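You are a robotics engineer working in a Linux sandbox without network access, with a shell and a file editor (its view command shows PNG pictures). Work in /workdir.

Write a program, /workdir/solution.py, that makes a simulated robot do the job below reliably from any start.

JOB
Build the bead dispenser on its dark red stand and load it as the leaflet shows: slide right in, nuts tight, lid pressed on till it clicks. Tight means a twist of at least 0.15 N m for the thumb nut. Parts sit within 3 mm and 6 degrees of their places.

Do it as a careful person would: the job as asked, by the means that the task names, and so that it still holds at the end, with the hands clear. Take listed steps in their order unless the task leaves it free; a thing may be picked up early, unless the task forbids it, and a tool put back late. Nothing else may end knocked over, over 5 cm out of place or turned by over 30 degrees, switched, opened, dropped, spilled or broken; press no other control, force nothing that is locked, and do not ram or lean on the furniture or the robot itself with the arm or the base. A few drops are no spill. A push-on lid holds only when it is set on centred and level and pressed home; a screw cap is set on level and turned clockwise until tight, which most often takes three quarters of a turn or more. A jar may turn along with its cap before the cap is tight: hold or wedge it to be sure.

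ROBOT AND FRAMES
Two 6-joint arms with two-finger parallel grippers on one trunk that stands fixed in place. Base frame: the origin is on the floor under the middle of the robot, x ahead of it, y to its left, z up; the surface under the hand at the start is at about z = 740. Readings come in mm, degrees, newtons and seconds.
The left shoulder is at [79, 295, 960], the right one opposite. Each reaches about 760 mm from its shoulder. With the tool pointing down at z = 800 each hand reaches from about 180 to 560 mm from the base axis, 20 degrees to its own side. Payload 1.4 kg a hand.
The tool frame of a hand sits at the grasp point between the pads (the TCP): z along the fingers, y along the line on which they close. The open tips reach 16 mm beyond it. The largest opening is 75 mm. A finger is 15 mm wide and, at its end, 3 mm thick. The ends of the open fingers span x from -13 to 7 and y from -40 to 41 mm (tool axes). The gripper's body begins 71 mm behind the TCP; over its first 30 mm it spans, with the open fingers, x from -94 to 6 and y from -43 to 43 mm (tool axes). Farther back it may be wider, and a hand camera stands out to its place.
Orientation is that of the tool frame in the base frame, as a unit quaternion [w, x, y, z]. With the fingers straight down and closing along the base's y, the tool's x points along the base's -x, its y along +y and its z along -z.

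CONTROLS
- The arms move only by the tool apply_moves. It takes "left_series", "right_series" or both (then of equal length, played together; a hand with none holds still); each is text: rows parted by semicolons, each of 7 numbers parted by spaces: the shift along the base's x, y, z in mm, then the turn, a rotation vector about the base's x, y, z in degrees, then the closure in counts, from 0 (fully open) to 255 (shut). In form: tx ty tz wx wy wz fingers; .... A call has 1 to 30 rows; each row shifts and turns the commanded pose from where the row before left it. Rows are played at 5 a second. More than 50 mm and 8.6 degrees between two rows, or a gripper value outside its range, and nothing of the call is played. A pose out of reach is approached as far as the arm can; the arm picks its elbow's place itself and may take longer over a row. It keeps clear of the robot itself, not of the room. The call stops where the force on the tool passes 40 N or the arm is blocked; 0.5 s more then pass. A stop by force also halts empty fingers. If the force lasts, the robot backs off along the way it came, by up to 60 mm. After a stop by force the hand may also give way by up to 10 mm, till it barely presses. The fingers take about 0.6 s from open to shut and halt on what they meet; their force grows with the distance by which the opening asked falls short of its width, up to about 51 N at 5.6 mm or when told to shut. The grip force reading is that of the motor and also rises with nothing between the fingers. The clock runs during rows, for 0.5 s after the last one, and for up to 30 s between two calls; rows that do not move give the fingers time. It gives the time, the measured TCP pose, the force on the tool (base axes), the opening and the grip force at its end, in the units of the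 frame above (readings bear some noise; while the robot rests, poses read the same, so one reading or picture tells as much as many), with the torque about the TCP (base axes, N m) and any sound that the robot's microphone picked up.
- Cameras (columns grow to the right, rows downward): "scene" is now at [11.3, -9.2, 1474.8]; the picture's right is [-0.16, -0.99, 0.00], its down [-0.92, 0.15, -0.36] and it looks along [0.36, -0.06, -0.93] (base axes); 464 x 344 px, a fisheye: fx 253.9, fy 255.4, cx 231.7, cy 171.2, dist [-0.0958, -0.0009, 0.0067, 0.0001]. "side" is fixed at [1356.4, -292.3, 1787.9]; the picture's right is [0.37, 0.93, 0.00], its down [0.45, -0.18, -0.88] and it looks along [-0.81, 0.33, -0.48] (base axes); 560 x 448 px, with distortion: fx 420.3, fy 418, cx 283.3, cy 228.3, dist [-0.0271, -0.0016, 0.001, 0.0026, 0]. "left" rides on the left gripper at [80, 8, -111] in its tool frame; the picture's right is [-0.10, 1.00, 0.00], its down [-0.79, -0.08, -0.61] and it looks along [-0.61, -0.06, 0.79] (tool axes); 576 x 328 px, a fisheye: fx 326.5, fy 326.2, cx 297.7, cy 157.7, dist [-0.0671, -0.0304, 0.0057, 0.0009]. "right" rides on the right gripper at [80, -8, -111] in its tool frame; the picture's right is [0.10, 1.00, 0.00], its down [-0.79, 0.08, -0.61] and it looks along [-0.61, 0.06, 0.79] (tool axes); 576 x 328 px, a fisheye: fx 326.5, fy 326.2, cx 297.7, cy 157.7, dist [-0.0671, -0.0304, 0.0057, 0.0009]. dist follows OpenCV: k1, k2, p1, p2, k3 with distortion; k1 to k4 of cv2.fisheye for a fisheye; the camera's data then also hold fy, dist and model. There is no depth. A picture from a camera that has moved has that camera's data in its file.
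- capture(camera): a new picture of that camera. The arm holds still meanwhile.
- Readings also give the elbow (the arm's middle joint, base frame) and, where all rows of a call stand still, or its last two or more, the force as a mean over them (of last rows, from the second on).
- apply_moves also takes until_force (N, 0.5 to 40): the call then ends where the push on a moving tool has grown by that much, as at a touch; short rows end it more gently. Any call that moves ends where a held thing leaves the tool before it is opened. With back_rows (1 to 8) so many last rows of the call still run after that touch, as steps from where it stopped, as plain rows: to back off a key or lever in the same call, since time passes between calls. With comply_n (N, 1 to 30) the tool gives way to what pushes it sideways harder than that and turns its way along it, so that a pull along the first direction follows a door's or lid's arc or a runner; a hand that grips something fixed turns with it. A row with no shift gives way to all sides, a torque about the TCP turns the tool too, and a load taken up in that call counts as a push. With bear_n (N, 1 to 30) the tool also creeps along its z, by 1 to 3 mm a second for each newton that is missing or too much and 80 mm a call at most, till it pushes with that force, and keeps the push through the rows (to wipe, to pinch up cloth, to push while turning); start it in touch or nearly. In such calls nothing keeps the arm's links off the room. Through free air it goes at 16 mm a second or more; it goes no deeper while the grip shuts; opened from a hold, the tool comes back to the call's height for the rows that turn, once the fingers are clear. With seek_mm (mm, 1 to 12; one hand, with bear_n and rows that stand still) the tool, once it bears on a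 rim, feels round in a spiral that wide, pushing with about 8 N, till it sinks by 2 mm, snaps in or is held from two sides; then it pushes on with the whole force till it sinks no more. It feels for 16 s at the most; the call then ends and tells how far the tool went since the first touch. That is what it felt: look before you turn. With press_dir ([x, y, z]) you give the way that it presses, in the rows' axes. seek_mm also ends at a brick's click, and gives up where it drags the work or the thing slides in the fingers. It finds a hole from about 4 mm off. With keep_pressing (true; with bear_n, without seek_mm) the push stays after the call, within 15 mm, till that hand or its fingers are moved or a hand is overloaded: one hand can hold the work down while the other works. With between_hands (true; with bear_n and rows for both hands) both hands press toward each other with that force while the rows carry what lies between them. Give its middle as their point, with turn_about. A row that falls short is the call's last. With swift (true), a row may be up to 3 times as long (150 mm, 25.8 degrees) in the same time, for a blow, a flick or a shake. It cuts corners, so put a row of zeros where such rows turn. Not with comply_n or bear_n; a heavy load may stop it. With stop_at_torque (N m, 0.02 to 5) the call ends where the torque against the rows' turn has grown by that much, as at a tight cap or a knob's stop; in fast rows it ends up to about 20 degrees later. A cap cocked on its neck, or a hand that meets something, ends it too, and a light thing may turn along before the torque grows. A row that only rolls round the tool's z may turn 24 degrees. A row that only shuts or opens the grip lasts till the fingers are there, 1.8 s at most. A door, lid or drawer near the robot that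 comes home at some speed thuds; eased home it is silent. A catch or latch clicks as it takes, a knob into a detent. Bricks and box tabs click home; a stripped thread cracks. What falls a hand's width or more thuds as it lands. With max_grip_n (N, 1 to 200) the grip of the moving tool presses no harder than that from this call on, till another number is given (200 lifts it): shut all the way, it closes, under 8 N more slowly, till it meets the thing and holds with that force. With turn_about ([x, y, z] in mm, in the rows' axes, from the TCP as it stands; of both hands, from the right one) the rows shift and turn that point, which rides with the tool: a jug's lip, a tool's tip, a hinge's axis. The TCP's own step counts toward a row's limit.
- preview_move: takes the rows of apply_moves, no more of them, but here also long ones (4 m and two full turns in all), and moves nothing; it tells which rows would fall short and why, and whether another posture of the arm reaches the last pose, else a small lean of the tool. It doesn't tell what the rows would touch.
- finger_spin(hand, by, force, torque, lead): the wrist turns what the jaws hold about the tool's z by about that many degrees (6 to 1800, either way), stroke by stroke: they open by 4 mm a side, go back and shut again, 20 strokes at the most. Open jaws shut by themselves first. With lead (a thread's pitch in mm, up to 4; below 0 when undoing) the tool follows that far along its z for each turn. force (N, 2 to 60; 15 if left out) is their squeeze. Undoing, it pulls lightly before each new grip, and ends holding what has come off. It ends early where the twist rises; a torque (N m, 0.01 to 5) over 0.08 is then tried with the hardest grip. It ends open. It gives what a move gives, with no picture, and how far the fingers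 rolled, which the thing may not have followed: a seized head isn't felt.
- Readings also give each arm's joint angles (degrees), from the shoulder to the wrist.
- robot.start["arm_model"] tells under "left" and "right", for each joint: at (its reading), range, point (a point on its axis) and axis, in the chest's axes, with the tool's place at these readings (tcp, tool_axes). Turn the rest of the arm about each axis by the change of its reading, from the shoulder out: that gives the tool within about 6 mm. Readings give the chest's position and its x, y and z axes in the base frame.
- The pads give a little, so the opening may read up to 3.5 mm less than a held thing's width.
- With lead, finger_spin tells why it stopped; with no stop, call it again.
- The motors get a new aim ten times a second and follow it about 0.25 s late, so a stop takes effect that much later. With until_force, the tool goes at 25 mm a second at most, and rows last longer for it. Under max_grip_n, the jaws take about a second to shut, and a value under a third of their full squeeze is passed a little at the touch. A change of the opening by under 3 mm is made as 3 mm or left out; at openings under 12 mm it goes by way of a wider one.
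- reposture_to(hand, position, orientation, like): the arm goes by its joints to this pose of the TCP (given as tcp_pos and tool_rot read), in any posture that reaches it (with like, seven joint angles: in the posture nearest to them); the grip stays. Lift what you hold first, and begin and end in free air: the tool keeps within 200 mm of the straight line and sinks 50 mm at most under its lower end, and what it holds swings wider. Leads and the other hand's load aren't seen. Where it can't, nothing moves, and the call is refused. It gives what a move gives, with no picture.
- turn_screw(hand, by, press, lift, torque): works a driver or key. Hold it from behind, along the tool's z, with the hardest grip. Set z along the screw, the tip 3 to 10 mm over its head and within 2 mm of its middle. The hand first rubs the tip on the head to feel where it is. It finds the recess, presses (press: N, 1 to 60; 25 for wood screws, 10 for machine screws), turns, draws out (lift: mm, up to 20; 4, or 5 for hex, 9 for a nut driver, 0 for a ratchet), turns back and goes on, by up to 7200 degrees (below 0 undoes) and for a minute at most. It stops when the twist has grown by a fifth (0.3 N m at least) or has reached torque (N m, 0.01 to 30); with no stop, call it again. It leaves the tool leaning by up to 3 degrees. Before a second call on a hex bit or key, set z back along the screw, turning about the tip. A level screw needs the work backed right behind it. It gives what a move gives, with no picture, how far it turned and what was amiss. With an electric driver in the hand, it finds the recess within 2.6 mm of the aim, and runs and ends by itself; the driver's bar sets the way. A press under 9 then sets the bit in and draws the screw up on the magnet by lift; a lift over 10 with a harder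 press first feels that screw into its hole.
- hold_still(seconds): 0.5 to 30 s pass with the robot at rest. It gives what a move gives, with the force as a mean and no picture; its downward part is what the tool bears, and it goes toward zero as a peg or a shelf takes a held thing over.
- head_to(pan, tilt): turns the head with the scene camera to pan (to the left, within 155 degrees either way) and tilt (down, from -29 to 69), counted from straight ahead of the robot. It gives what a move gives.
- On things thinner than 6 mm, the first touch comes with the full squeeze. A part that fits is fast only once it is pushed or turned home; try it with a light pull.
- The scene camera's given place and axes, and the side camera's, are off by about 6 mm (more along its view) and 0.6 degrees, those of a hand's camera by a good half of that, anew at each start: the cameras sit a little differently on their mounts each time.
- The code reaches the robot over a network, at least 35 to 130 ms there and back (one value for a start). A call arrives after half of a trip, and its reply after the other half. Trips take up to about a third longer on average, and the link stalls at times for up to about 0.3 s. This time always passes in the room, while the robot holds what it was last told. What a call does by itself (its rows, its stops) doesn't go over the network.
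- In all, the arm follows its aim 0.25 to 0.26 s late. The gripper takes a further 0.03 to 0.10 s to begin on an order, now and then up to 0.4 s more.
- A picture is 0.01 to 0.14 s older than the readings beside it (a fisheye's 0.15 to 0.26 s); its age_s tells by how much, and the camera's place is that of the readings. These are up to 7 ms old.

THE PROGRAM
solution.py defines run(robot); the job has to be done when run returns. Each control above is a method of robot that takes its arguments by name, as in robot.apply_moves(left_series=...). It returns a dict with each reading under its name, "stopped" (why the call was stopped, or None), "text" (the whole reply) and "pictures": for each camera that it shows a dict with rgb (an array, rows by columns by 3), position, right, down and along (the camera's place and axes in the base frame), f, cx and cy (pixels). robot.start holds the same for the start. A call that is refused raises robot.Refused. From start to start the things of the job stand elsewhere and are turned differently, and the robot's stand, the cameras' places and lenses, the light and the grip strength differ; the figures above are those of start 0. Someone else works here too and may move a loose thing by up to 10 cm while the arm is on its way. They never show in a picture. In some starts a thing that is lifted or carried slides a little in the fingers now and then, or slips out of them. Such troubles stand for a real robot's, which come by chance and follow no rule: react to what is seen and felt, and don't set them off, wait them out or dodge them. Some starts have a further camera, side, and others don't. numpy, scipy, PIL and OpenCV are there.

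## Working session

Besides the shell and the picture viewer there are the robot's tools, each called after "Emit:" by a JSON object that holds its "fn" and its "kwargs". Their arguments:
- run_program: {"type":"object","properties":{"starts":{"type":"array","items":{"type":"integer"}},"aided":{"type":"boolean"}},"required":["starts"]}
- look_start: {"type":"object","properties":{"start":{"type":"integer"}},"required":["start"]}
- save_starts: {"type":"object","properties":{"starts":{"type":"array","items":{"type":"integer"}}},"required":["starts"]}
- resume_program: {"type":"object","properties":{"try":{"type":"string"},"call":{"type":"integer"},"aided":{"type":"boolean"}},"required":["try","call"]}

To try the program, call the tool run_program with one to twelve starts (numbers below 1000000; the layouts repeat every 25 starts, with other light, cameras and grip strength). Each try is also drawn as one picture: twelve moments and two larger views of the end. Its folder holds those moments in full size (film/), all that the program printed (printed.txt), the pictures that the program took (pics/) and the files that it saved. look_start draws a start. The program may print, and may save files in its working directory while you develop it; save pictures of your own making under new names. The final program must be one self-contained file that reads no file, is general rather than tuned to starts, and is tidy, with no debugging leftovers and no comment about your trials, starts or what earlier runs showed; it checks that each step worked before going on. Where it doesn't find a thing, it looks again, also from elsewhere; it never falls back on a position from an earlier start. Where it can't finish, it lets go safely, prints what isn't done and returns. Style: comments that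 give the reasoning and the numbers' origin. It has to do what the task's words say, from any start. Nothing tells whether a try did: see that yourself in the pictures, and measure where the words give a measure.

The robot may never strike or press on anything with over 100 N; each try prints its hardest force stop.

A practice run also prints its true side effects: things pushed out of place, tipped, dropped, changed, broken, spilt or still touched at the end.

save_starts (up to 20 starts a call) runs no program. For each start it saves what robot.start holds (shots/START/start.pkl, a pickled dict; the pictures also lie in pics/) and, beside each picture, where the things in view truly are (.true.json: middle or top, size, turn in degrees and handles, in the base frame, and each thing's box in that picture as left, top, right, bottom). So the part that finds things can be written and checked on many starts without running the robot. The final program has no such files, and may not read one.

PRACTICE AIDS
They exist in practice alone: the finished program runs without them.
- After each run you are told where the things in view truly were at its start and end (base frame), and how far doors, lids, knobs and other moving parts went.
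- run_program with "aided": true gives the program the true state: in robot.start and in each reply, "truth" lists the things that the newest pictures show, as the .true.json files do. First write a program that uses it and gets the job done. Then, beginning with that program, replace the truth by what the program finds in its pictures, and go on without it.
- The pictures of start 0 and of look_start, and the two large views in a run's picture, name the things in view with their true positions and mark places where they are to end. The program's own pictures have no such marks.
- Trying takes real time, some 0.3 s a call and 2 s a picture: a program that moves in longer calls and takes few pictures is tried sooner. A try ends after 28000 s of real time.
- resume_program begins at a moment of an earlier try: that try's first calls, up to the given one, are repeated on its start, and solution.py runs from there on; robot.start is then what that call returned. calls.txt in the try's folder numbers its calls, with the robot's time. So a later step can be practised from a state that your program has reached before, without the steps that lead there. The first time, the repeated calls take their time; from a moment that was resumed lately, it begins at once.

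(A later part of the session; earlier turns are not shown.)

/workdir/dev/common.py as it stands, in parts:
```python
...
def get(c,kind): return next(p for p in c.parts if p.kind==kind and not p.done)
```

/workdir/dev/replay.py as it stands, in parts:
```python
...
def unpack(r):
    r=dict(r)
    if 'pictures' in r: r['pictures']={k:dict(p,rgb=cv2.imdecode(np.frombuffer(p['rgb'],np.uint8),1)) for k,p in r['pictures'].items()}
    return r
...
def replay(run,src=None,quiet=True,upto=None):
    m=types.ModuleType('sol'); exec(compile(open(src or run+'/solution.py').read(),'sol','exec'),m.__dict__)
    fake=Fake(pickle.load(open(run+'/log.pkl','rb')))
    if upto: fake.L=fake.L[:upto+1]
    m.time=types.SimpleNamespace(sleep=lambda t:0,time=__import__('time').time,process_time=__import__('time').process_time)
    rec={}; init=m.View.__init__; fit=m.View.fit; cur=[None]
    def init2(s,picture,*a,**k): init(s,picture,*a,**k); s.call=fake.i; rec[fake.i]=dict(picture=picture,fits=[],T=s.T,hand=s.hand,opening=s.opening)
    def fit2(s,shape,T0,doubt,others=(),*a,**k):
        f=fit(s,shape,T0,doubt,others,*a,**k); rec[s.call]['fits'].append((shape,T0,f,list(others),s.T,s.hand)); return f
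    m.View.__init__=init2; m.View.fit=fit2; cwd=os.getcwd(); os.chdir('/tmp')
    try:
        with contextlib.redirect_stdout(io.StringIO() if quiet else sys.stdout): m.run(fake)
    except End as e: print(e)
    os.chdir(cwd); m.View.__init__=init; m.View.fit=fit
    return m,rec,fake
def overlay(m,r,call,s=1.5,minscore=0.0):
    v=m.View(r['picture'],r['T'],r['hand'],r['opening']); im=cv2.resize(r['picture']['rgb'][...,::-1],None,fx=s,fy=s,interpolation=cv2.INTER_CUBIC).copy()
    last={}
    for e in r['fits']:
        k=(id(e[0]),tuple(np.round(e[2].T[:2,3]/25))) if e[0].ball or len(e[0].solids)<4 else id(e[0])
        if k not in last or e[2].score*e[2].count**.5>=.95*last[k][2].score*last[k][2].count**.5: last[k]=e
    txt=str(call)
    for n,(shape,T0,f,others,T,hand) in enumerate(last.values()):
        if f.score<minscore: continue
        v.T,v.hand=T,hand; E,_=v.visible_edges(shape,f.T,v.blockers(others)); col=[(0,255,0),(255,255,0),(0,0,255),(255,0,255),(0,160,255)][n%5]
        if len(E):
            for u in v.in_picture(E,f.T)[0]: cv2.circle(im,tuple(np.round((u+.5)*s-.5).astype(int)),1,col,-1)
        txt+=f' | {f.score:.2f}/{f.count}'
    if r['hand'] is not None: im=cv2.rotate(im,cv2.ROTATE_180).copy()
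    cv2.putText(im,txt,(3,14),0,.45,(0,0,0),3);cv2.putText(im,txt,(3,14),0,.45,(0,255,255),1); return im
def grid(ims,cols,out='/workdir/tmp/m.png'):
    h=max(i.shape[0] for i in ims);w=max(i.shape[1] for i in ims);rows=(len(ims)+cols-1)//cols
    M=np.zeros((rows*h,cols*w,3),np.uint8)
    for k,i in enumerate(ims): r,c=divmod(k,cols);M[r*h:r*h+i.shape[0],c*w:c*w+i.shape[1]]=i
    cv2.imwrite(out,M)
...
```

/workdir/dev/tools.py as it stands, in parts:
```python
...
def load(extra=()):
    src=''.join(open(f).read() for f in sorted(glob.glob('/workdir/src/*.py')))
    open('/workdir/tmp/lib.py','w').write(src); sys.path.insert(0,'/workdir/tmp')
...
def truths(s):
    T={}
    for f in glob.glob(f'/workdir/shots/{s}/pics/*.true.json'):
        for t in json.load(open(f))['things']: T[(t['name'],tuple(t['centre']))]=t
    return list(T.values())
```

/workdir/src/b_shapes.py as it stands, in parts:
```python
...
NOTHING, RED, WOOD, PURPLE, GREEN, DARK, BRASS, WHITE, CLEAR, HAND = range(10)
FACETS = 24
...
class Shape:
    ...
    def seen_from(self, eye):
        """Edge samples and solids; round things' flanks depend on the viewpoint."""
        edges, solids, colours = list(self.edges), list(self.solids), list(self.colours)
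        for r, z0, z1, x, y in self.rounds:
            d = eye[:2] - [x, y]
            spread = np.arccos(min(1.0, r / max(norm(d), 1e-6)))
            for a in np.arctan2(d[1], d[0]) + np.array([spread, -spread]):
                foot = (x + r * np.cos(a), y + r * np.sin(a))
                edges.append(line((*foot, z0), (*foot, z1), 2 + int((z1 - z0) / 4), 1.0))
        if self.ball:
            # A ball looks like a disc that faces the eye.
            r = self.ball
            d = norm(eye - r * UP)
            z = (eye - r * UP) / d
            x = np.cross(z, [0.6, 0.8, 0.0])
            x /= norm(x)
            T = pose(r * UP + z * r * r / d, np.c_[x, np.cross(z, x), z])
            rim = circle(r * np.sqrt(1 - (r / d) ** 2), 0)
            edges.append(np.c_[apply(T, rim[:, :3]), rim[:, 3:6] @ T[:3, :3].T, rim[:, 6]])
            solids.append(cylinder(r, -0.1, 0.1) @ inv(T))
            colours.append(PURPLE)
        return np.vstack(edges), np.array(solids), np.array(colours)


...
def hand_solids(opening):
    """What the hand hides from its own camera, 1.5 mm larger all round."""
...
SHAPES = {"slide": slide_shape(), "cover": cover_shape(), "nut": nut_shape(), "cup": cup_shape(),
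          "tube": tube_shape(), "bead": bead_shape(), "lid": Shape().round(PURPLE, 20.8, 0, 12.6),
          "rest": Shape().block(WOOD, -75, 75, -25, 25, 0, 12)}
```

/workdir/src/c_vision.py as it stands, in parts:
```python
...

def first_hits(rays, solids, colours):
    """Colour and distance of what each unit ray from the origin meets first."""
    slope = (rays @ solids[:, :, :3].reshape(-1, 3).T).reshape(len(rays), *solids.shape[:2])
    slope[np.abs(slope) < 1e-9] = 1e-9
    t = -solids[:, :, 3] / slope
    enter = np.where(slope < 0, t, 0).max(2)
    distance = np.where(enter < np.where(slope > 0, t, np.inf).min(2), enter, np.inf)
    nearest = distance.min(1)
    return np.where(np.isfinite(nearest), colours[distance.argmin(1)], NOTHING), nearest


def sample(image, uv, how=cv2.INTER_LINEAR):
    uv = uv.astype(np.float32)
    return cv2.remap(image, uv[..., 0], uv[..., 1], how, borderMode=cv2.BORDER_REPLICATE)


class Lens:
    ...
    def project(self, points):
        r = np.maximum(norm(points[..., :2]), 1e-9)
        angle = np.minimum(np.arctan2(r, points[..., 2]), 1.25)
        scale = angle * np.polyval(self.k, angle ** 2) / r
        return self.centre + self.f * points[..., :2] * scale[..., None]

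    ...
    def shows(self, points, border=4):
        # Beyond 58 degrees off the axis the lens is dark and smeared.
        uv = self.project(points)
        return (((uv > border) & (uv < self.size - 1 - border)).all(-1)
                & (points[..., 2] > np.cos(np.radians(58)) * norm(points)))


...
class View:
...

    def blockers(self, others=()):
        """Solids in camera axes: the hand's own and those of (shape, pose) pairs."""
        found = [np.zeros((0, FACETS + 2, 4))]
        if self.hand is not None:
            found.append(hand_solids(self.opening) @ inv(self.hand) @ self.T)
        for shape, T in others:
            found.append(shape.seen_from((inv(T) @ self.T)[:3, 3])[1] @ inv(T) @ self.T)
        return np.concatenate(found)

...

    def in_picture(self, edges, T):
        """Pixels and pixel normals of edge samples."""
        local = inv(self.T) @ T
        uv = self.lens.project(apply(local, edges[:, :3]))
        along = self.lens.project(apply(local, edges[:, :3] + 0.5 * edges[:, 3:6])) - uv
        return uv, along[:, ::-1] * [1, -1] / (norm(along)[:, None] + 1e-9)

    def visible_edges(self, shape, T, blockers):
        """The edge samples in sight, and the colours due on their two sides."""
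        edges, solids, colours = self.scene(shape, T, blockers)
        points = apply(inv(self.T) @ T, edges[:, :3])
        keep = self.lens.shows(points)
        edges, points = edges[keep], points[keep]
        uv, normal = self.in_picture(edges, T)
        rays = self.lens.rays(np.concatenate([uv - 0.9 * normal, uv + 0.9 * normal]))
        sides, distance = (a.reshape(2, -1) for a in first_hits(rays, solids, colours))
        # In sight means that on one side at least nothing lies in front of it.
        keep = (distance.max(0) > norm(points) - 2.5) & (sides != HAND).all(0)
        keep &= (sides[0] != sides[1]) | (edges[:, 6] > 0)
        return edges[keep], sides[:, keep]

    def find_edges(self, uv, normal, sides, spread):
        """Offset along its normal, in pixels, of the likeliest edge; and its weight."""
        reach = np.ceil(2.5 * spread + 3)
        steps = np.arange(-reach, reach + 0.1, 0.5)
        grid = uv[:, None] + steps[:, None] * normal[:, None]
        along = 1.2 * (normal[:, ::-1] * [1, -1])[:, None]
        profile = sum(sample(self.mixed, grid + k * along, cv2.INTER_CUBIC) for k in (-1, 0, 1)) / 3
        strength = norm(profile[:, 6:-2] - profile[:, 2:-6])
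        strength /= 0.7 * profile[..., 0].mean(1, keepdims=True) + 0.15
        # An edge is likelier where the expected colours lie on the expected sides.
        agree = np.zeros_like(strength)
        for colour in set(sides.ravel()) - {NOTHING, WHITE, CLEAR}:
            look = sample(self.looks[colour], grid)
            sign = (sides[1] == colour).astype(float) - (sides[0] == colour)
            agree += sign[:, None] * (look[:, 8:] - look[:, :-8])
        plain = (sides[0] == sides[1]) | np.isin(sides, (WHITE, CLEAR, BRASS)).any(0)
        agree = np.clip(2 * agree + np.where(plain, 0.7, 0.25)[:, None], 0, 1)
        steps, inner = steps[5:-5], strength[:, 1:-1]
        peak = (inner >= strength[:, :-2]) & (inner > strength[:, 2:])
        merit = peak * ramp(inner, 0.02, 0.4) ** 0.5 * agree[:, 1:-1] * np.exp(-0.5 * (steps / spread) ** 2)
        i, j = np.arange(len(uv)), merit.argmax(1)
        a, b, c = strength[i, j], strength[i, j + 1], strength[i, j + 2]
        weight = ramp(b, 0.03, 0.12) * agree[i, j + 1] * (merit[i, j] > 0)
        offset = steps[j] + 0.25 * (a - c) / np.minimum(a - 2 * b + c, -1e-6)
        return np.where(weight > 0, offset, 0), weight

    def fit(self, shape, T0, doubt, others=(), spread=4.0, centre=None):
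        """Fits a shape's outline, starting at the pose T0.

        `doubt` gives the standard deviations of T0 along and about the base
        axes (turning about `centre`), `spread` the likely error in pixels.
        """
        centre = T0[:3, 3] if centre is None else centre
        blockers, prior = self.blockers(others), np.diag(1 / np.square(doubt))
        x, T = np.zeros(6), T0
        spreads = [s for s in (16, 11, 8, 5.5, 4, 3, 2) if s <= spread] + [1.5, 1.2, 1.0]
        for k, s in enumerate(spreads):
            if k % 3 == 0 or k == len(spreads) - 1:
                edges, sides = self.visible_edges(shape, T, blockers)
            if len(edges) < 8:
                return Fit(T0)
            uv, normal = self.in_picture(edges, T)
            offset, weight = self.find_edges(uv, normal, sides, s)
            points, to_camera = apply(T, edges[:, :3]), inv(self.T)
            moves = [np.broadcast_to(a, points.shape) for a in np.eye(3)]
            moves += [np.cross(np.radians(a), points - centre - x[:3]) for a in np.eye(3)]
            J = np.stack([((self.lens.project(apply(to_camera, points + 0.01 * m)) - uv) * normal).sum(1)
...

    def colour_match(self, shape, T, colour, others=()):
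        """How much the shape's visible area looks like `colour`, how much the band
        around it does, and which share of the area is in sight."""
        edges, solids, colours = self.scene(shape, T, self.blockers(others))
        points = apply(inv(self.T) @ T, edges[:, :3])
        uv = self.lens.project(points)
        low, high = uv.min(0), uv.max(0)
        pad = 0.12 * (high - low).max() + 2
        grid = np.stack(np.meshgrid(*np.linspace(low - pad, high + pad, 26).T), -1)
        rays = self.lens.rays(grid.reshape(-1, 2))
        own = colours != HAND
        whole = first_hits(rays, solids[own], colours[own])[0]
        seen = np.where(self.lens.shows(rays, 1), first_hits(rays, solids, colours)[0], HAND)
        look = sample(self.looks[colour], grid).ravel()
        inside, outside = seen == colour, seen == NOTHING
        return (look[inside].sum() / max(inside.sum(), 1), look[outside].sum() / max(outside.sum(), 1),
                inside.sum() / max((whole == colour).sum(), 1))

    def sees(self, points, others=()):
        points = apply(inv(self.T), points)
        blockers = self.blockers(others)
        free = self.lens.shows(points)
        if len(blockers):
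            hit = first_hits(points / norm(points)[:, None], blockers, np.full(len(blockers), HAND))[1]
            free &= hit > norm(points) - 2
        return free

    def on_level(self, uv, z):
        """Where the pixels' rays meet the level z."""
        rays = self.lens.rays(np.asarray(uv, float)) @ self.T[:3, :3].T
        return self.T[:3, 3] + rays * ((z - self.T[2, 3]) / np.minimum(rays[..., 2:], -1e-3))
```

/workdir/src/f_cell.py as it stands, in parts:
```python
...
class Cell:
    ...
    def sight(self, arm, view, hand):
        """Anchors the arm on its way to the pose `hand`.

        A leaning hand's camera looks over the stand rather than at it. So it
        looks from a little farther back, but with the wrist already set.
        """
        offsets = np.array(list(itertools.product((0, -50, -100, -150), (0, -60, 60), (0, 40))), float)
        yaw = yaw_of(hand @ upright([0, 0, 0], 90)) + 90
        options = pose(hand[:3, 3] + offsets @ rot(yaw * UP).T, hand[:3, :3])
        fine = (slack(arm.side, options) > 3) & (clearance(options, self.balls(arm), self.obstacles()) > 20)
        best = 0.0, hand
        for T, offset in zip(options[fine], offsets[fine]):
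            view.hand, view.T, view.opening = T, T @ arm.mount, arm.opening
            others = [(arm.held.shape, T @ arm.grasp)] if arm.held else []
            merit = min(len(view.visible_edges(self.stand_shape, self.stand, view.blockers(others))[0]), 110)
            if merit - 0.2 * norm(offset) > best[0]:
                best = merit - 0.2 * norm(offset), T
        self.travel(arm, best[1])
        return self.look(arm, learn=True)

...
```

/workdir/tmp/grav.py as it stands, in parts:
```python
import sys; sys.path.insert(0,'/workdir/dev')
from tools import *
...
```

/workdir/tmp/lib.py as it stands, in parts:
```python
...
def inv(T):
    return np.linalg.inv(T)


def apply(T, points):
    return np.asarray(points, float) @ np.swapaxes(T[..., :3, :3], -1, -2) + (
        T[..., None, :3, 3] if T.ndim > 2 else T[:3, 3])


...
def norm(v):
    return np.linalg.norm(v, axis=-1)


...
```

```bash
cd /workdir && f() { sed -n '/^NUT/,$p' $1 | sed -E 's/\[\(\[.*//; s/lag \[[^]]*\]//' | grep -v '^  settle\|^  refit\|^  off\|lifted\|^  sight' | cut -c1-$2; }; f runs/010_start14/out.txt 210 | head -62
```

```text
NUT 7.647650897981862 left 25 45
  closed  F [0.0, 1.8, 13.2] Tq [0.08, -0.01, -0.03] op 21.1 56.7 
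  inhand 1.0 28 [-0.54 -0.47  0.5   0.24  0.57 -0.  ] 
  line 0.75 101 [ 0.15 -1.06  0.5 ] held 0.96 28 [-0.05 -0.09 -0.07  0.    0.41 -0.  ] err [1.52 0.54 0.17 0.07 0.41 0.24] 
  line 0.77 105 [ 0.28 -0.28  0.57] held 0.93 28 [-0.01 -0.04 -0.04  0.12  0.3   0.  ] err [ 0.56  0.33 -1.62  0.35  0.46  0.19] 
  line 0.77 102 [ 0.19 -0.1   0.1 ] held 0.97 28 [ 0.03 -0.06 -0.02 -0.09 -0.01  0.  ] err [ 0.35  0.23 -1.72  0.37  0.18  0.25] 
  z 6 [-0.8  0.4  7.8  0.   0.  -0.1]  down  F [4.0, -2.5, 4.9] Tq [0.05, 0.07, 0.0] op 21.1 56.8 
  z 3 [-0.9  0.2  7.1  0.   0.  -0. ]  down  F [2.9, -0.3, 7.1] Tq [0.05, 0.07, 0.01] op 21.1 56.9 
  open  F [1.5, -1.5, 0.8] Tq [0.03, 0.0, 0.01] op 30.1 0.1 
  after 0.08 48 [45.49 24.07 93.31] [ 0.2  -0.29 -5.05] 
  range (np.float64(20.625), 'left', np.int64(35), np.int64(5), np.int64(125))
  turn 0 1 [1.4 0.6 2.7]    F [-7.9, 1.3, -0.2] Tq [-0.03, 0.16, 0.24] op 5.1 56.5 
    
  turn 1 1 [0.1 0.8 2.9]    F [-7.3, 1.5, -0.6] Tq [0.04, 0.08, 0.23] op 5.4 57.1 
  turn 2 1 [-0.1  0.8  1.9]    F [7.3, -1.6, 3.5] Tq [0.15, 0.21, 0.23] op 5.1 57.1 
  turn 3 70 [-0.1  1.6  1.4]    F [-2.6, 2.3, -0.9] Tq [-0.11, -0.05, -0.11] op 5.1 57.2 stopped in row 12 (left hand): the torque grew by the amount asked; the commanded pose is now the measured one stopped in
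    
  turn 4 2 [1.3 1.2 1. ]    F [-8.8, 2.1, 0.1] Tq [0.02, -0.01, 0.28] op 5.4 57.0 
    
  turn 5 9 [1.2 0.6 1.4]    F [7.5, -2.6, 2.9] Tq [0.09, 0.08, -0.08] op 5.4 56.6 stopped in row 22 (left hand): the torque grew by the amount asked; the commanded pose is now the measured one stopped in row 22
    
  turn 6 2 [1.2 2.3 0.6]    F [-7.9, 1.9, -0.4] Tq [0.01, 0.07, 0.24] op 5.4 56.8 
  turn 7 69 [1.1 2.4 0.8]    F [-2.5, 2.5, -1.2] Tq [-0.09, 0.0, -0.15] op 5.1 57.0 stopped in row 12 (left hand): the torque grew by the amount asked; the commanded pose is now the measured one stopped in row 
    
NUT 2.75 left 0 35
  closed  F [1.1, -1.8, 3.6] Tq [0.06, 0.15, 0.06] op 20.8 54.1 
  inhand 0.94 36 [-2.16 -1.29 -0.1  -0.28  0.02  0.  ] 
   WIDE 0.08333333333333333 0.44968299803759976 [ 6.08  3.61 -3.05  0.05  0.16  0.  ]
  line 0.95 114 [ 0.21 -0.18  0.65] held 0.45 11 [ 6.08  3.61 -3.05  0.05  0.16  0.  ] err [ 0.33  1.52 -0.04 -0.04 -0.04  0.47] 
   WIDE 0.0 0.4671164754750929 [ 6.07  3.66 -3.15  0.19  0.05  0.  ]
  line 0.96 109 [-0.45 -0.39 -0.07] held 0.47 11 [ 6.07  3.66 -3.15  0.19  0.05  0.  ] err [ 2.37  1.1   0.32 -0.03 -0.27  0.26] 
   WIDE 0.10238246321678161 0.3538653389864484 [-1.15  5.5  -4.21  0.17  0.27  0.  ]
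  line 0.94 113 [ 0.12  0.19 -0.02] held 0.35 12 [-1.15  5.5  -4.21  0.17  0.27  0.  ] err [ 1.77  0.45  0.78  0.06 -0.41 -0.08] 
  z 6 [-0.5  0.3  7.9 -0.  -0.1 -0.1]  down  F [-0.4, -0.1, 1.9] Tq [0.05, 0.01, -0.02] op 20.5 53.3 
  z 3 [-0.6  0.4  5.9  0.1 -0.  -0.1]  down  F [3.4, -2.2, 5.5] Tq [-0.06, 0.04, 0.0] op 20.5 53.9 
  open  F [0.0, -0.8, 0.1] Tq [-0.02, 0.0, -0.01] op 30.7 0.0  heard: thud
  after 0.59 12 [-48.26 -27.21  91.8 ] [ -0.14  -0.56 -35.07] 
  range (np.float64(24.375), 'left', np.int64(5), np.int64(0), np.int64(120))
  turn 0 45 [-0.6 -1.7  0.6]    F [-4.7, 2.2, 0.1] Tq [-0.04, -0.03, -0.07] op 5.1 56.8 stopped in row 16 (left hand): the torque grew by the amount asked; the commanded pose is now the measured one stopped in 
    
  turn 1 3 [-2.2 -1.  -1.5]    F [-4.9, 1.8, 0.6] Tq [-0.07, -0.02, 0.26] op 5.4 56.6 
  turn 2 3 [ 0.2 -2.1  1. ]    F [6.3, -2.7, 3.8] Tq [-0.02, 0.14, 0.27] op 5.4 57.1 
  turn 3 3 [-1.3 -1.6  0.2]    F [-0.7, 0.3, 3.4] Tq [-0.06, 0.09, 0.25] op 5.4 57.2 
  turn 4 3 [-1.1 -1.1 -0.7]    F [3.7, -3.7, 2.3] Tq [-0.07, 0.05, 0.23] op 5.4 56.8 
    
  turn 5 3 [-1.3 -1.1 -0.7]    F [5.4, -4.1, 4.0] Tq [0.01, 0.14, 0.26] op 5.4 57.2 
  turn 6 3 [-0.8 -2.1 -0.4]    F [6.9, -3.0, 2.6] Tq [0.05, 0.31, 0.25] op 5.4 57.5 
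  turn 7 3 [-1.2 -2.   0.7]    F [5.8, -2.7, 2.6] Tq [-0.07, 0.12, 0.26] op 5.4 57.0 
  turn 8 3 [-1.4 -2.1  0.3]    F [2.9, -2.5, 5.0] Tq [-0.02, 0.02, 0.26] op 5.4 56.7 
    
  turn 9 69 [-1.7 -1.3 -0. ]    F [-4.8, 2.5, 0.3] Tq [0.01, 0.16, -0.19] op 5.1 56.9 stopped in row 12 (left hand): the torque grew by the amount asked; the commanded pose is now the measured one stopped in ro
    
  turn 10 3 [-0.8 -2.5 -0.9]    F [7.3, -3.2, 0.9] Tq [0.03, 0.3, 0.18] op 5.4 57.0 
  turn 11 3 [-2.2 -3.1 -1.6]    F [6.7, -2.1, -0.2] Tq [-0.04, 0.14, 0.22] op 5.4 57.0 
  turn 12 3 [-1.4 -3.3 -0.9]    F [5.3, -3.2, 1.6] Tq [0.01, 0.15, 0.25] op 5.4 57.1 
    
  turn 13 3 [-1.8 -3.3 -1.3]    F [6.0, -0.6, -0.6] Tq [-0.03, 0.11, 0.23] op 5.4 56.6 
  turn 14 44 [-1.7 -3.  -0.9]    F [-5.4, 4.1, 0.5] Tq [0.01, 0.05, -0.18] op 5.1 56.6 stopped in row 17 (left hand): the torque grew by the amount asked; the commanded pose is now the measured one stopped in r
    
CUP 13.728853519216079 right 45 205
  closed  F [1.5, 0.0, -0.9] Tq [-0.03, 0.02, 0.02] op 41.0 0.1  stops so far: 3, the hardest at 59 N
   WIDE 0.07096774193548387 0.6009622647648766 [-10.87  -8.71  -4.81  -6.13   3.77  -0.  ]
```

View /workdir/runs/010_start14/film.png

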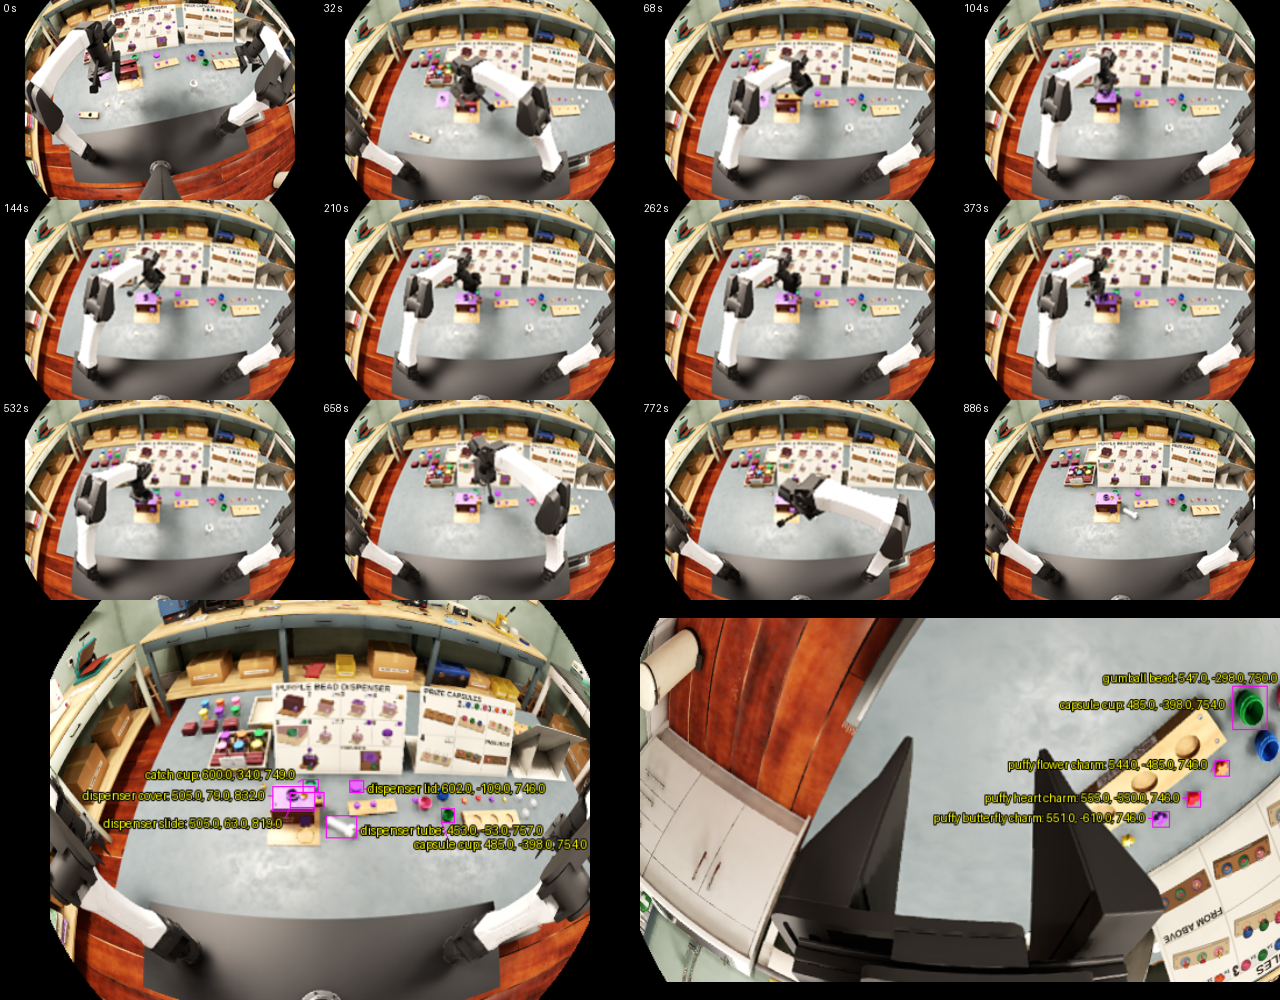

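```bash
cd /workdir && cat > dev/pics.py <<'E'
"""pics.py RUN : lists captures; pics.py RUN scale cols c1,c2.. shows raw pictures (no replay)."""
import sys,pickle,cv2,numpy as np
sys.path.insert(0,'/workdir/dev')
from replay import grid
L=[e for e in pickle.load(open(sys.argv[1]+'/log.pkl','rb')) if e[0]!='note']
if len(sys.argv)==2:
    print(' '.join(f"{i}{e[1]['camera'][0]}@{e[2]['clock']:.0f}" if 'clock' in e[2] else f"{i}{e[1]['camera'][0]}" for i,e in enumerate(L) if e[0]=='capture')); sys.exit()
ims=[]
for c in sys.argv[4].split(','):
    e=L[int(c)]; k,p=next(iter(e[2]['pictures'].items())); im=cv2.imdecode(np.frombuffer(p['rgb'],np.uint8),1)[...,::-1]
    if k!='scene': im=cv2.rotate(im,cv2.ROTATE_180)
    if len(sys.argv)>5: x0,x1,y0,y1=map(int,sys.argv[5].split(',')); im=im[y0:y1,x0:x1]
    s=float(sys.argv[2]); im=cv2.resize(im,None,fx=s,fy=s,interpolation=cv2.INTER_CUBIC).copy(); cv2.putText(im,c,(3,14),0,.5,(0,255,255),1); ims.append(im)
grid(ims,int(sys.argv[3]))
E
python3 dev/pics.py runs/010_start14 | cut -c1-900; grep -n "^NUT" -A18 runs/010_start14/out.txt | grep -o "^[0-9]*-  [a-z]*\|\[(\[.*" | paste -s | cut -c1-2200
```

```text
4s 6l 8l 10l 13r 15r 17r 21l 23l 26l 30l 32l 41l 46l 54l 56l 58l 62l 66l 68l 74l 82l 92l 94l 96l 101l 105l 107l 116l 119l 121l 133l 134l 136l 138l 140l 148l 161l 166l 171l 180l 183l 185l 189l 193l 195l 199l 207l 214l 221l 222l 224l 226l 228l 239l 256l 273l 278l 291l 300l 305r 307r 315r 319r 321r 329r 337r 345r 357r 359r 361r 363r 365r 372r 376r 378r 387r 395r 403r 418r 420r 422r 424r 426r 434r 438r 440r 449r 460r 464l 468l 471l 473l 481l 485l 489l 498l 508l 511r 514r 517r 519r 527r 531r 534r 543r 553r 556r 558r 566r 570r 573r 582r 590r 598r 616r
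43-  refit	[([332.0, 221.0, 747.0], -155.0, 0, [740.0, 754.0]), ([329.0, 133.0, 747.0], -176.0, 0, [740.0, 754.0])]	44-  refit	45-  settle	46-  refit	47-  closed	48-  off	49-  lifted	50-  inhand	[([330.0, 221.0, 783.0], -156.0, 0, [776.0, 790.0]), ([329.0, 133.0, 747.0], -176.0, 0, [740.0, 754.0])]	51-  sight	52-  line	[([532.0, 38.0, 853.0], -96.0, 1, [846.0, 860.0])]	53-  settle	54-  line	[([531.0, 38.0, 851.0], -96.0, 1, [844.0, 858.0])]	55-  settle	56-  line	[([530.0, 38.0, 851.0], -96.0, 1, [844.0, 858.0])]	57-  settle	58-  z	59-  z	60-  open	77-  refit	[([508.0, 51.0, 835.0], 160.0, 180, [827.0, 842.0]), ([329.0, 133.0, 747.0], -176.0, 0, [740.0, 754.0])]	78-  refit	79-  settle	80-  refit	81-  closed	82-  off	83-  lifted	84-  inhand	[([508.0, 51.0, 835.0], 160.0, 180, [827.0, 842.0]), ([327.0, 135.0, 785.0], -174.0, 1, [777.0, 792.0])]	85-  sight	86-  	87-  line	[([508.0, 51.0, 835.0], 160.0, 180, [827.0, 842.0]), ([477.0, 130.0, 855.0], -123.0, 1, [848.0, 862.0])]	88-  settle	89-  	90-  line	[([508.0, 51.0, 835.0], 160.0, 180, [827.0, 842.0]), ([479.0, 130.0, 856.0], -123.0, 0, [849.0, 863.0])]	91-  settle	92-  	93-  line	[([508.0, 51.0, 835.0], 160.0, 180, [827.0, 842.0]), ([479.0, 129.0, 856.0], -123.0, 0, [849.0, 863.0])]	94-  settle
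```

```bash
cd /workdir && python3 dev/pics.py runs/010_start14 1.7 3 121,133,136,140,207,221 130,430,60,328
```

```text
(no output)
```

View /workdir/tmp/m.png

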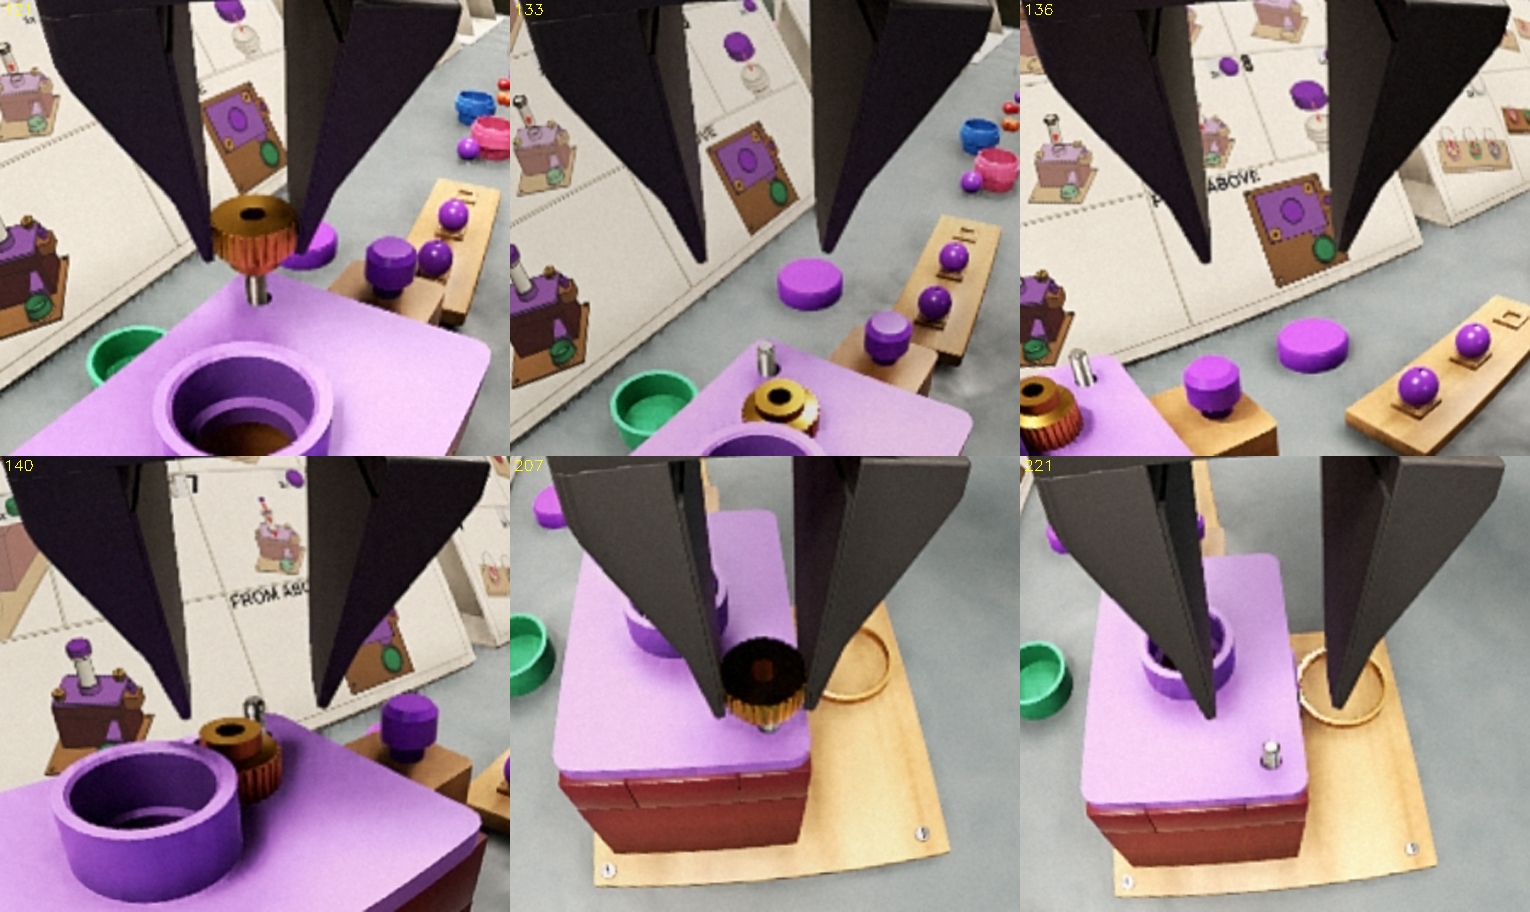

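```bash
cd /workdir && cat > dev/zoom.py <<'E'
"""zoom.py RUN scale cols calls x0,x1,y0,y1 : overlay crops (rotated picture coordinates)."""
import sys; sys.path.insert(0,'/workdir/dev')
from replay import *
calls=[int(c) for c in sys.argv[4].split(',')]
m,rec,f=replay(sys.argv[1],upto=max(calls)+1); s=float(sys.argv[2]); x0,x1,y0,y1=[int(int(v)*s) for v in sys.argv[5].split(',')]
grid([overlay(m,rec[c],c,s)[y0:y1,x0:x1] for c in calls],int(sys.argv[3]))
E
python3 dev/zoom.py runs/010_start14 3.4 3 101,105,121,189,193,207 205,355,130,290; python3 - <<'E'
import sys; sys.path.insert(0,'/workdir/dev')
from tools import *
for t in truths(14): print(t['name'],t.get('size'),t.get('foot_top_z'),[k for k in t if k not in('name','size','centre','yaw','tilt','box','foot_top_z')])
E
```

```text
log ends
dispenser slide [135.0, 34.0, 37.0] [740.0, 777.0] []
dispenser cover [116.0, 80.0, 21.0] [740.0, 761.0] []
dispenser tube [40.0, 40.0, 82.0] [740.0, 822.0] []
catch cup [44.0, 44.0, 19.0] [740.0, 759.0] []
gumball bead [20.0, 20.0, 20.0] [754.0, 774.0] []
gumball bead [20.0, 20.0, 20.0] [754.0, 774.0] []
gumball bead [20.0, 20.0, 20.0] [736.0, 764.0] []
thumb nut [22.0, 22.0, 14.0] [740.0, 754.0] []
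thumb nut [22.0, 22.0, 14.0] [740.0, 754.0] []
dispenser lid [42.0, 42.0, 13.0] [740.0, 753.0] []
capsule cup [44.0, 44.0, 28.0] [740.0, 768.0] []
puffy flower charm [23.0, 23.0, 12.0] [740.0, 752.0] []
capsule cup [44.0, 44.0, 28.0] [740.0, 768.0] []
puffy heart charm [23.0, 23.0, 12.0] [740.0, 752.0] []
capsule cup [44.0, 44.0, 28.0] [740.0, 768.0] []
puffy butterfly charm [20.0, 19.0, 12.0] [740.0, 752.0] []
```

View /workdir/tmp/m.png

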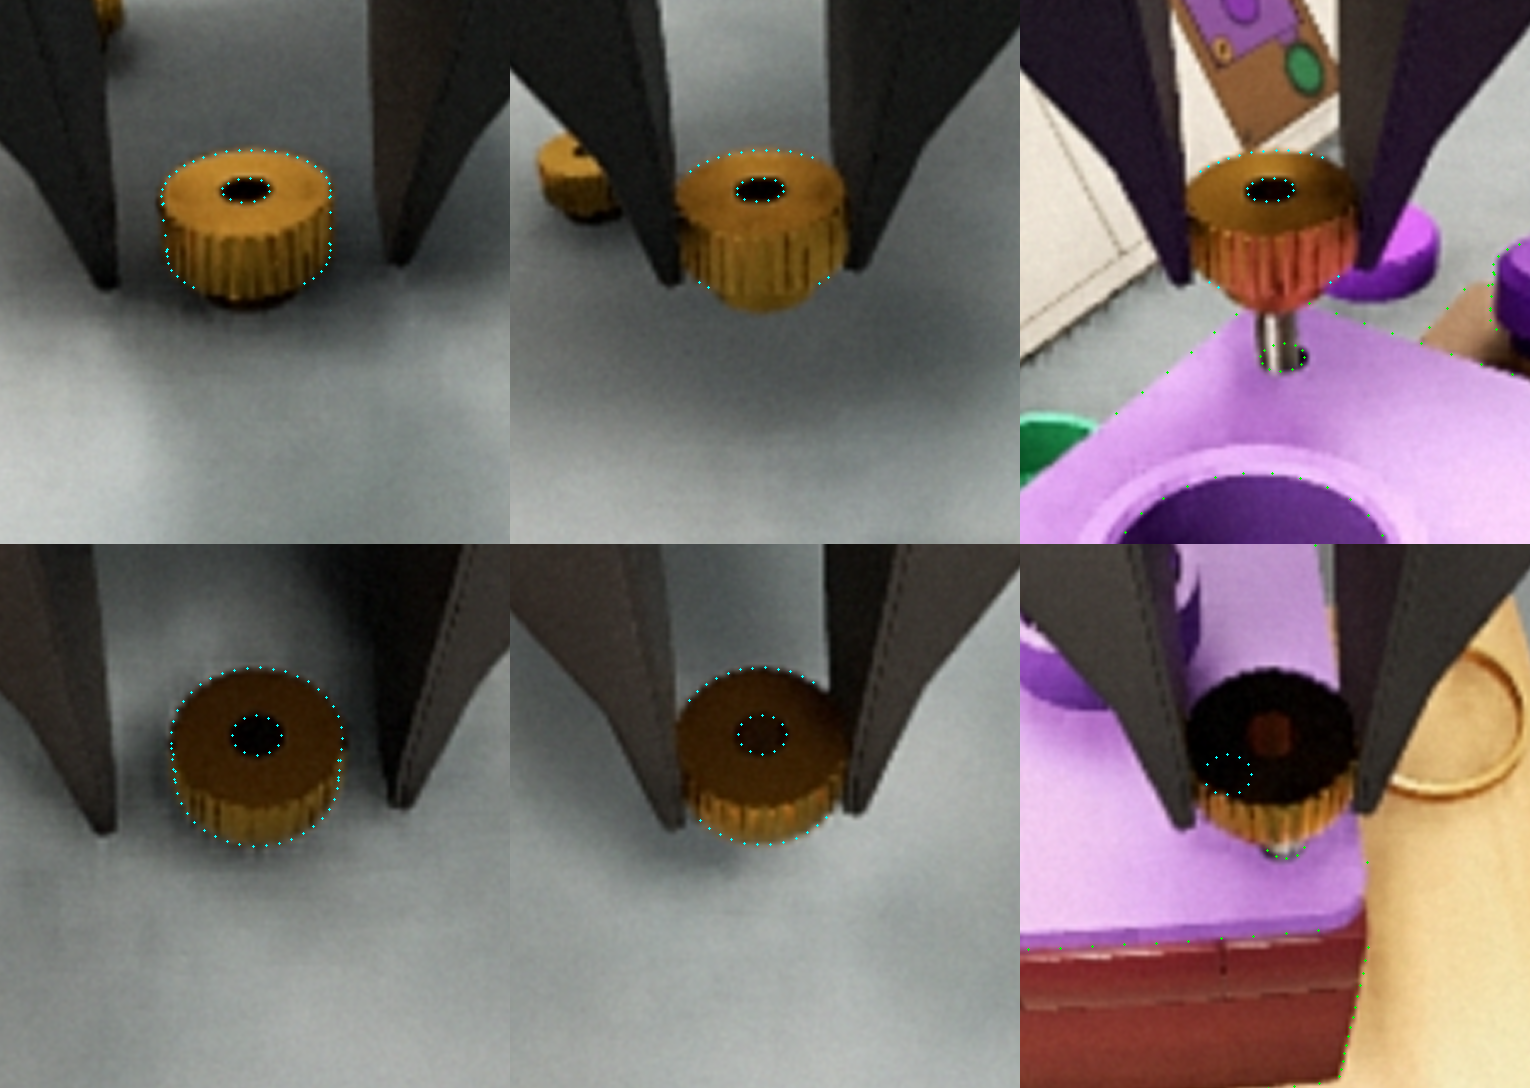

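```bash
cd /workdir && python3 - <<'E'
s=open('src/c_vision.py').read()
a=s.index('def first_hits'); b=s.index('def sample')
s=s[:a]+'''def first_hits(rays, solids):
    """Which solid each unit ray from the origin meets first (-1: none), and how far off."""
    slope = (rays @ solids[:, :, :3].reshape(-1, 3).T).reshape(len(rays), *solids.shape[:2])
    slope[np.abs(slope) < 1e-9] = 1e-9
    t = -solids[:, :, 3] / slope
    enter = np.where(slope < 0, t, 0).max(2)
    distance = np.where(enter < np.where(slope > 0, t, np.inf).min(2), enter, np.inf)
    nearest = distance.min(1)
    return np.where(np.isfinite(nearest), distance.argmin(1), -1), nearest


'''+s[b:]
a=s.index('    def blockers'); b=s.index('    def in_picture')
s=s[:a]+'''    def surroundings(self, others=()):
        """Solids in camera axes, and colours, of the hand and of (shape, pose) pairs."""
        solids, colours = [np.zeros((0, FACETS + 2, 4))], []
        if self.hand is not None:
            solids.append(hand_solids(self.opening) @ inv(self.hand) @ self.T)
            colours += [HAND] * len(solids[-1])
        for shape, T in others:
            local = inv(T) @ self.T
            _, own, own_colours = shape.seen_from(local[:3, 3])
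            solids.append(own @ local)
            colours += own_colours
        return np.concatenate(solids), colours

    def scene(self, shape, T, around):
        """A shape's edges (own frame); all solids (camera axes), its own first;
        their colours, with that of the void at the end; and which are its own."""
        local = inv(T) @ self.T
        edges, solids, colours = shape.seen_from(local[:3, 3])
        own = np.arange(len(colours) + len(around[1]) + 1) < len(colours)
        return edges, np.concatenate([solids @ local, around[0]]), np.array(colours + around[1] + [NOTHING]), own

'''+s[b:]
a=s.index('    def visible_edges'); b=s.index('    def find_edges')
s=s[:a]+'''    def visible_edges(self, shape, T, around):
        """The edge samples in sight, and the colours due on their two sides."""
        edges, solids, colours, own = self.scene(shape, T, around)
        points = apply(inv(self.T) @ T, edges[:, :3])
        keep = self.lens.shows(points)
        edges, points = edges[keep], points[keep]
        uv, normal = self.in_picture(edges, T)
        rays = self.lens.rays(np.concatenate([uv - 0.9 * normal, uv + 0.9 * normal]))
        hit, distance = (a.reshape(2, -1) for a in first_hits(rays, solids))
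        sides, covered = colours[hit], distance < norm(points) - 2.5
        # In sight: one side at least lies open, and nothing else is in front on either.
        keep = ~covered.all(0) & ~(covered & ~own[hit]).any(0) & (sides != HAND).all(0)
        keep &= (sides[0] != sides[1]) | (edges[:, 6] > 0)
        return edges[keep], sides[:, keep]

'''+s[b:]
s=s.replace("blockers, prior = self.blockers(others),","around, prior = self.surroundings(others),").replace("self.visible_edges(shape, T, blockers)","self.visible_edges(shape, T, around)")
a=s.index('    def colour_match'); b=s.index('    def on_level')
s=s[:a]+'''    def colour_match(self, shape, T, colour, others=()):
        """How much the shape's visible area looks like `colour`, how much the band
        around it does, and which share of the area is in sight."""
        edges, solids, colours, own = self.scene(shape, T, self.surroundings(others))
        uv = self.lens.project(apply(inv(self.T) @ T, edges[:, :3]))
        low, high = uv.min(0), uv.max(0)
        pad = 0.12 * (high - low).max() + 2
        grid = np.stack(np.meshgrid(*np.linspace(low - pad, high + pad, 26).T), -1)
        rays = self.lens.rays(grid.reshape(-1, 2))
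        alone = first_hits(rays, solids[own[:-1]])[0]
        hit, shown = first_hits(rays, solids)[0], self.lens.shows(rays, 1)
        look = sample(self.looks[colour], grid).ravel()
        inside = shown & own[hit] & (colours[hit] == colour)
        outside = shown & (alone < 0) & ~np.isin(colours[hit], (colour, HAND))
        return (look[inside].sum() / max(inside.sum(), 1), look[outside].sum() / max(outside.sum(), 1),
                inside.sum() / max((colours[alone] == colour).sum(), 1))

    def sees(self, points, others=()):
        points = apply(inv(self.T), points)
        solids, free = self.surroundings(others)[0], self.lens.shows(points)
        if len(solids):
            free &= first_hits(points / norm(points)[:, None], solids)[1] > norm(points) - 2
        return free

'''+s[b:]
open('src/c_vision.py','w').write(s)
s=open('src/b_shapes.py').read()
s=s.replace("return np.vstack(edges), np.array(solids), np.array(colours)","return np.vstack(edges), np.array(solids), colours")
open('src/b_shapes.py','w').write(s)
for f in ('src/f_cell.py','dev/tools.py'):
    s=open(f).read().replace('.blockers(','.surroundings('); open(f,'w').write(s)
s=open('dev/replay.py').read().replace("v.blockers(others)","getattr(v,'blockers',getattr(v,'surroundings',0))(others)"); open('dev/replay.py','w').write(s)
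E
cat > dev/harvest.py <<'E'
"""harvest.py RUN... : replays and stores per capture: picture, camera pose, fits by kind, truth."""
import sys; sys.path.insert(0,'/workdir/dev')
from replay import *
for run in sys.argv[1:]:
    m,rec,f=replay(run); out=[]; names={id(v):k for k,v in m.SHAPES.items()}
    for c,r in rec.items():
        if r['hand'] is None: continue
        last={}
        for e in r['fits']:
            k=names.get(id(e[0]),'stand' if len(e[0].solids)>5 else 'finger')
            if k not in last or e[2].score*e[2].count**.5>=.95*last[k][1]*last[k][2]**.5: last[k]=(inv_:=np.linalg.inv(e[4])@e[2].T,e[2].score,e[2].count,e[4],e[5],len(e[0].solids))
        raw=f.L[c][2]; side=f.L[c][1]['camera']
        out.append(dict(call=c,side=side,picture=raw['pictures'][side],opening=r['opening'],fits=last,truth=raw.get('truth'),T=r['T'],hand=r['hand']))
    pickle.dump(out,open('/workdir/tmp/h_'+run.split('/')[-1]+'.pkl','wb')); print(run,len(out))
E
(python3 dev/harvest.py runs/010_start14 runs/009_start13 runs/009_start14 runs/007_start6 & python3 dev/harvest.py runs/010_start17 runs/010_start12 runs/009_start17; wait)
```

```text
runs/010_start14 104
runs/009_start13 32
runs/009_start14 29
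runs/007_start6 22
runs/010_start17 102
runs/010_start12 110
runs/009_start17 29
```

```bash
cd /workdir && f() { sed -n '/^CUP/,$p' $1 | sed -E 's/\[\(\[.*//; s/lag \[[^]]*\]//' | grep -v '^  settle\|^  off\|lifted\|^  sight' | cut -c1-$2; }; f runs/010_start17/out.txt 170 | grep -v "line\|refit" | head -70
```

```text
CUP 2.763932022500207 right 0 180
  closed  F [0.2, 0.3, 0.2] Tq [0.03, 0.0, 0.02] op 43.2 15.9 
  inhand 0.71 54 [ 0.35 -1.82  0.26 -0.25 -0.74 -0.  ] 
  z 8 [-1.  -0.4  8.  -0.1 -0.2 -0.1]  down  F [1.0, -1.3, 1.3] Tq [-0.02, 0.07, -0.01] op 43.2 15.6 
  z -2 [-1.4 -0.2 -0.3  0.   0.2 -0.1]  down  F [-2.7, 1.4, 11.6] Tq [0.1, 0.28, -0.03] op 43.2 15.5 
  open  F [0.3, 4.5, 13.1] Tq [0.02, 0.39, -0.07] op 52.0 0.1 
  after 0.77 20 [ 34.41 -75.28   3.73] [-0.34 -0.09 59.88] 
TUBE 0.0 right 0 20
  closed  F [-1.7, 1.1, 0.4] Tq [0.0, -0.05, 0.0] op 38.1 48.6 
   WIDE 0.5015642448880331 0.5080551972698973 [-1.76  0.34  0.23  0.93  0.5  -0.  ]
  inhand 0.5 108 [-1.75  0.35  0.27  0.93  0.51 -0.  ] 
   WIDE 0.5666493478169043 0.6207785926628531 [ 1.77 -1.86 -2.26 -1.68 -1.01  0.  ]
   WIDE 0.5680831840326046 0.5873939968449506 [ 1.28 -2.39 -1.38 -1.12 -1.01 -0.  ]
  z 10 [-0.8  0.2 10.9  0.1  0.1 -0.2]  down  F [0.6, -0.2, 0.3] Tq [-0.03, 0.02, -0.01] op 37.4 46.0 
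  z 3 [-0.9  2.   9.3  0.7 -0.3 -0.2]  down  F [0.2, -2.8, 14.6] Tq [0.11, 0.16, 0.05] op 37.4 45.8 
  z -3 [-1.5  1.8  7.8  0.9 -0.5 -0.2]  down  F [-2.3, -4.3, 22.3] Tq [0.11, 0.24, 0.03] op 37.4 45.5 
  open  F [-0.3, 0.1, 1.6] Tq [0.07, 0.06, -0.02] op 47.5 0.1 
  after 0.14 59 [-0.15 -3.1  94.42] [-0.4   1.29 -5.16] 
BEAD 2.035902939028126 right 0 0
  closed  F [-0.2, 0.4, 3.0] Tq [0.03, 0.03, -0.04] op 18.9 8.3 
  inhand 1.0 18 [-0.4   0.77 -0.68  0.01  0.02  0.  ] 
  open  F [2.3, -0.7, 0.3] Tq [0.01, 0.03, -0.02] op 27.8 0.1  heard: thud
  after 0.0 0 [ -0.07  -0.43 172.8 ] [  -0.08   -0.44 -125.19] 
BEAD 2.035902939028126 right 0 105
  closed  F [-0.1, -0.9, 0.1] Tq [-0.01, -0.04, 0.03] op 18.9 10.5 
  inhand 0.89 18 [-0.18  0.34 -0.01  0.02  0.01  0.  ] 
  open  F [-3.1, 0.2, -1.3] Tq [0.02, 0.02, 0.01] op 27.8 0.0  heard: thud
  after 0.0 0 [  0.22  -0.49 173.87] [ -0.47   0.02 129.83] 
BEAD 5.0359029390281265 right 0 75
  closed  F [0.5, 0.0, 0.0] Tq [0.03, 0.01, -0.03] op 18.9 11.6 
  inhand 1.0 19 [-1.12 -1.3  -0.41 -0.01  0.    0.  ] 
  open  F [4.1, -0.7, 0.9] Tq [0.05, 0.04, -0.01] op 27.8 0.2 
  after 0.0 0 [  0.08   0.04 174.04] [ -0.44   0.64 159.82] 
LID 2.0999999999999854 right 0 0
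  closed  F [-3.0, -1.8, 13.3] Tq [0.01, 0.01, 0.02] op 40.8 54.3 
  inhand 1.0 29 [-1.26 -1.29 -0.45 -0.17 -0.61 -0.  ] 
  z 5 [ 0.3  0.   6.1  0.  -0.1 -0.1]  down  F [-0.1, 0.0, 1.5] Tq [0.01, 0.01, -0.01] op 40.8 54.3 
  z 2 [ 0.7  0.2  2.5  0.1 -0.2 -0.1]  down  F [0.8, -0.5, 1.8] Tq [0.01, 0.01, -0.02] op 40.8 54.8 
  z -1 [-0.   0.3 -0.9  0.1 -0.2 -0.1]  down  F [0.8, 0.5, 1.5] Tq [0.03, 0.0, -0.01] op 40.8 54.6 
  z -4 [-0.   0.4 -3.5  0.1 -0.2 -0.2]  down  F [1.3, 0.0, 1.3] Tq [-0.03, 0.05, -0.03] op 40.8 55.2 
  z -7 [ 0.   0.1 -6.5  0.  -0.1 -0.2]  down  F [1.6, 0.6, 0.7] Tq [0.01, 0.07, -0.03] op 40.8 54.8 
  z -10 [-0.   0.3 -9.2  0.1 -0.2 -0.1]  down  F [-0.2, 0.5, 1.9] Tq [0.0, 0.03, -0.01] op 40.8 54.6 
  z -13 [  0.3   0.2 -12.5   0.1  -0.2  -0.1]  down  F [0.1, 0.0, 1.8] Tq [0.03, 0.06, -0.02] op 40.8 54.8 
  z 0 [ 0.8  0.7 -2.   0.1 -0.2 -0.1]  down  F [-0.5, -0.4, -2.3] Tq [-0.02, -0.04, -0.02] op 40.8 54.2 
  open  F [-1.3, 0.8, -2.7] Tq [0.0, -0.06, 0.02] op 49.8 0.1 
  after 0.0 15 [ -1.28   0.34 159.64] [  -0.15    0.11 -130.1 ] 
```

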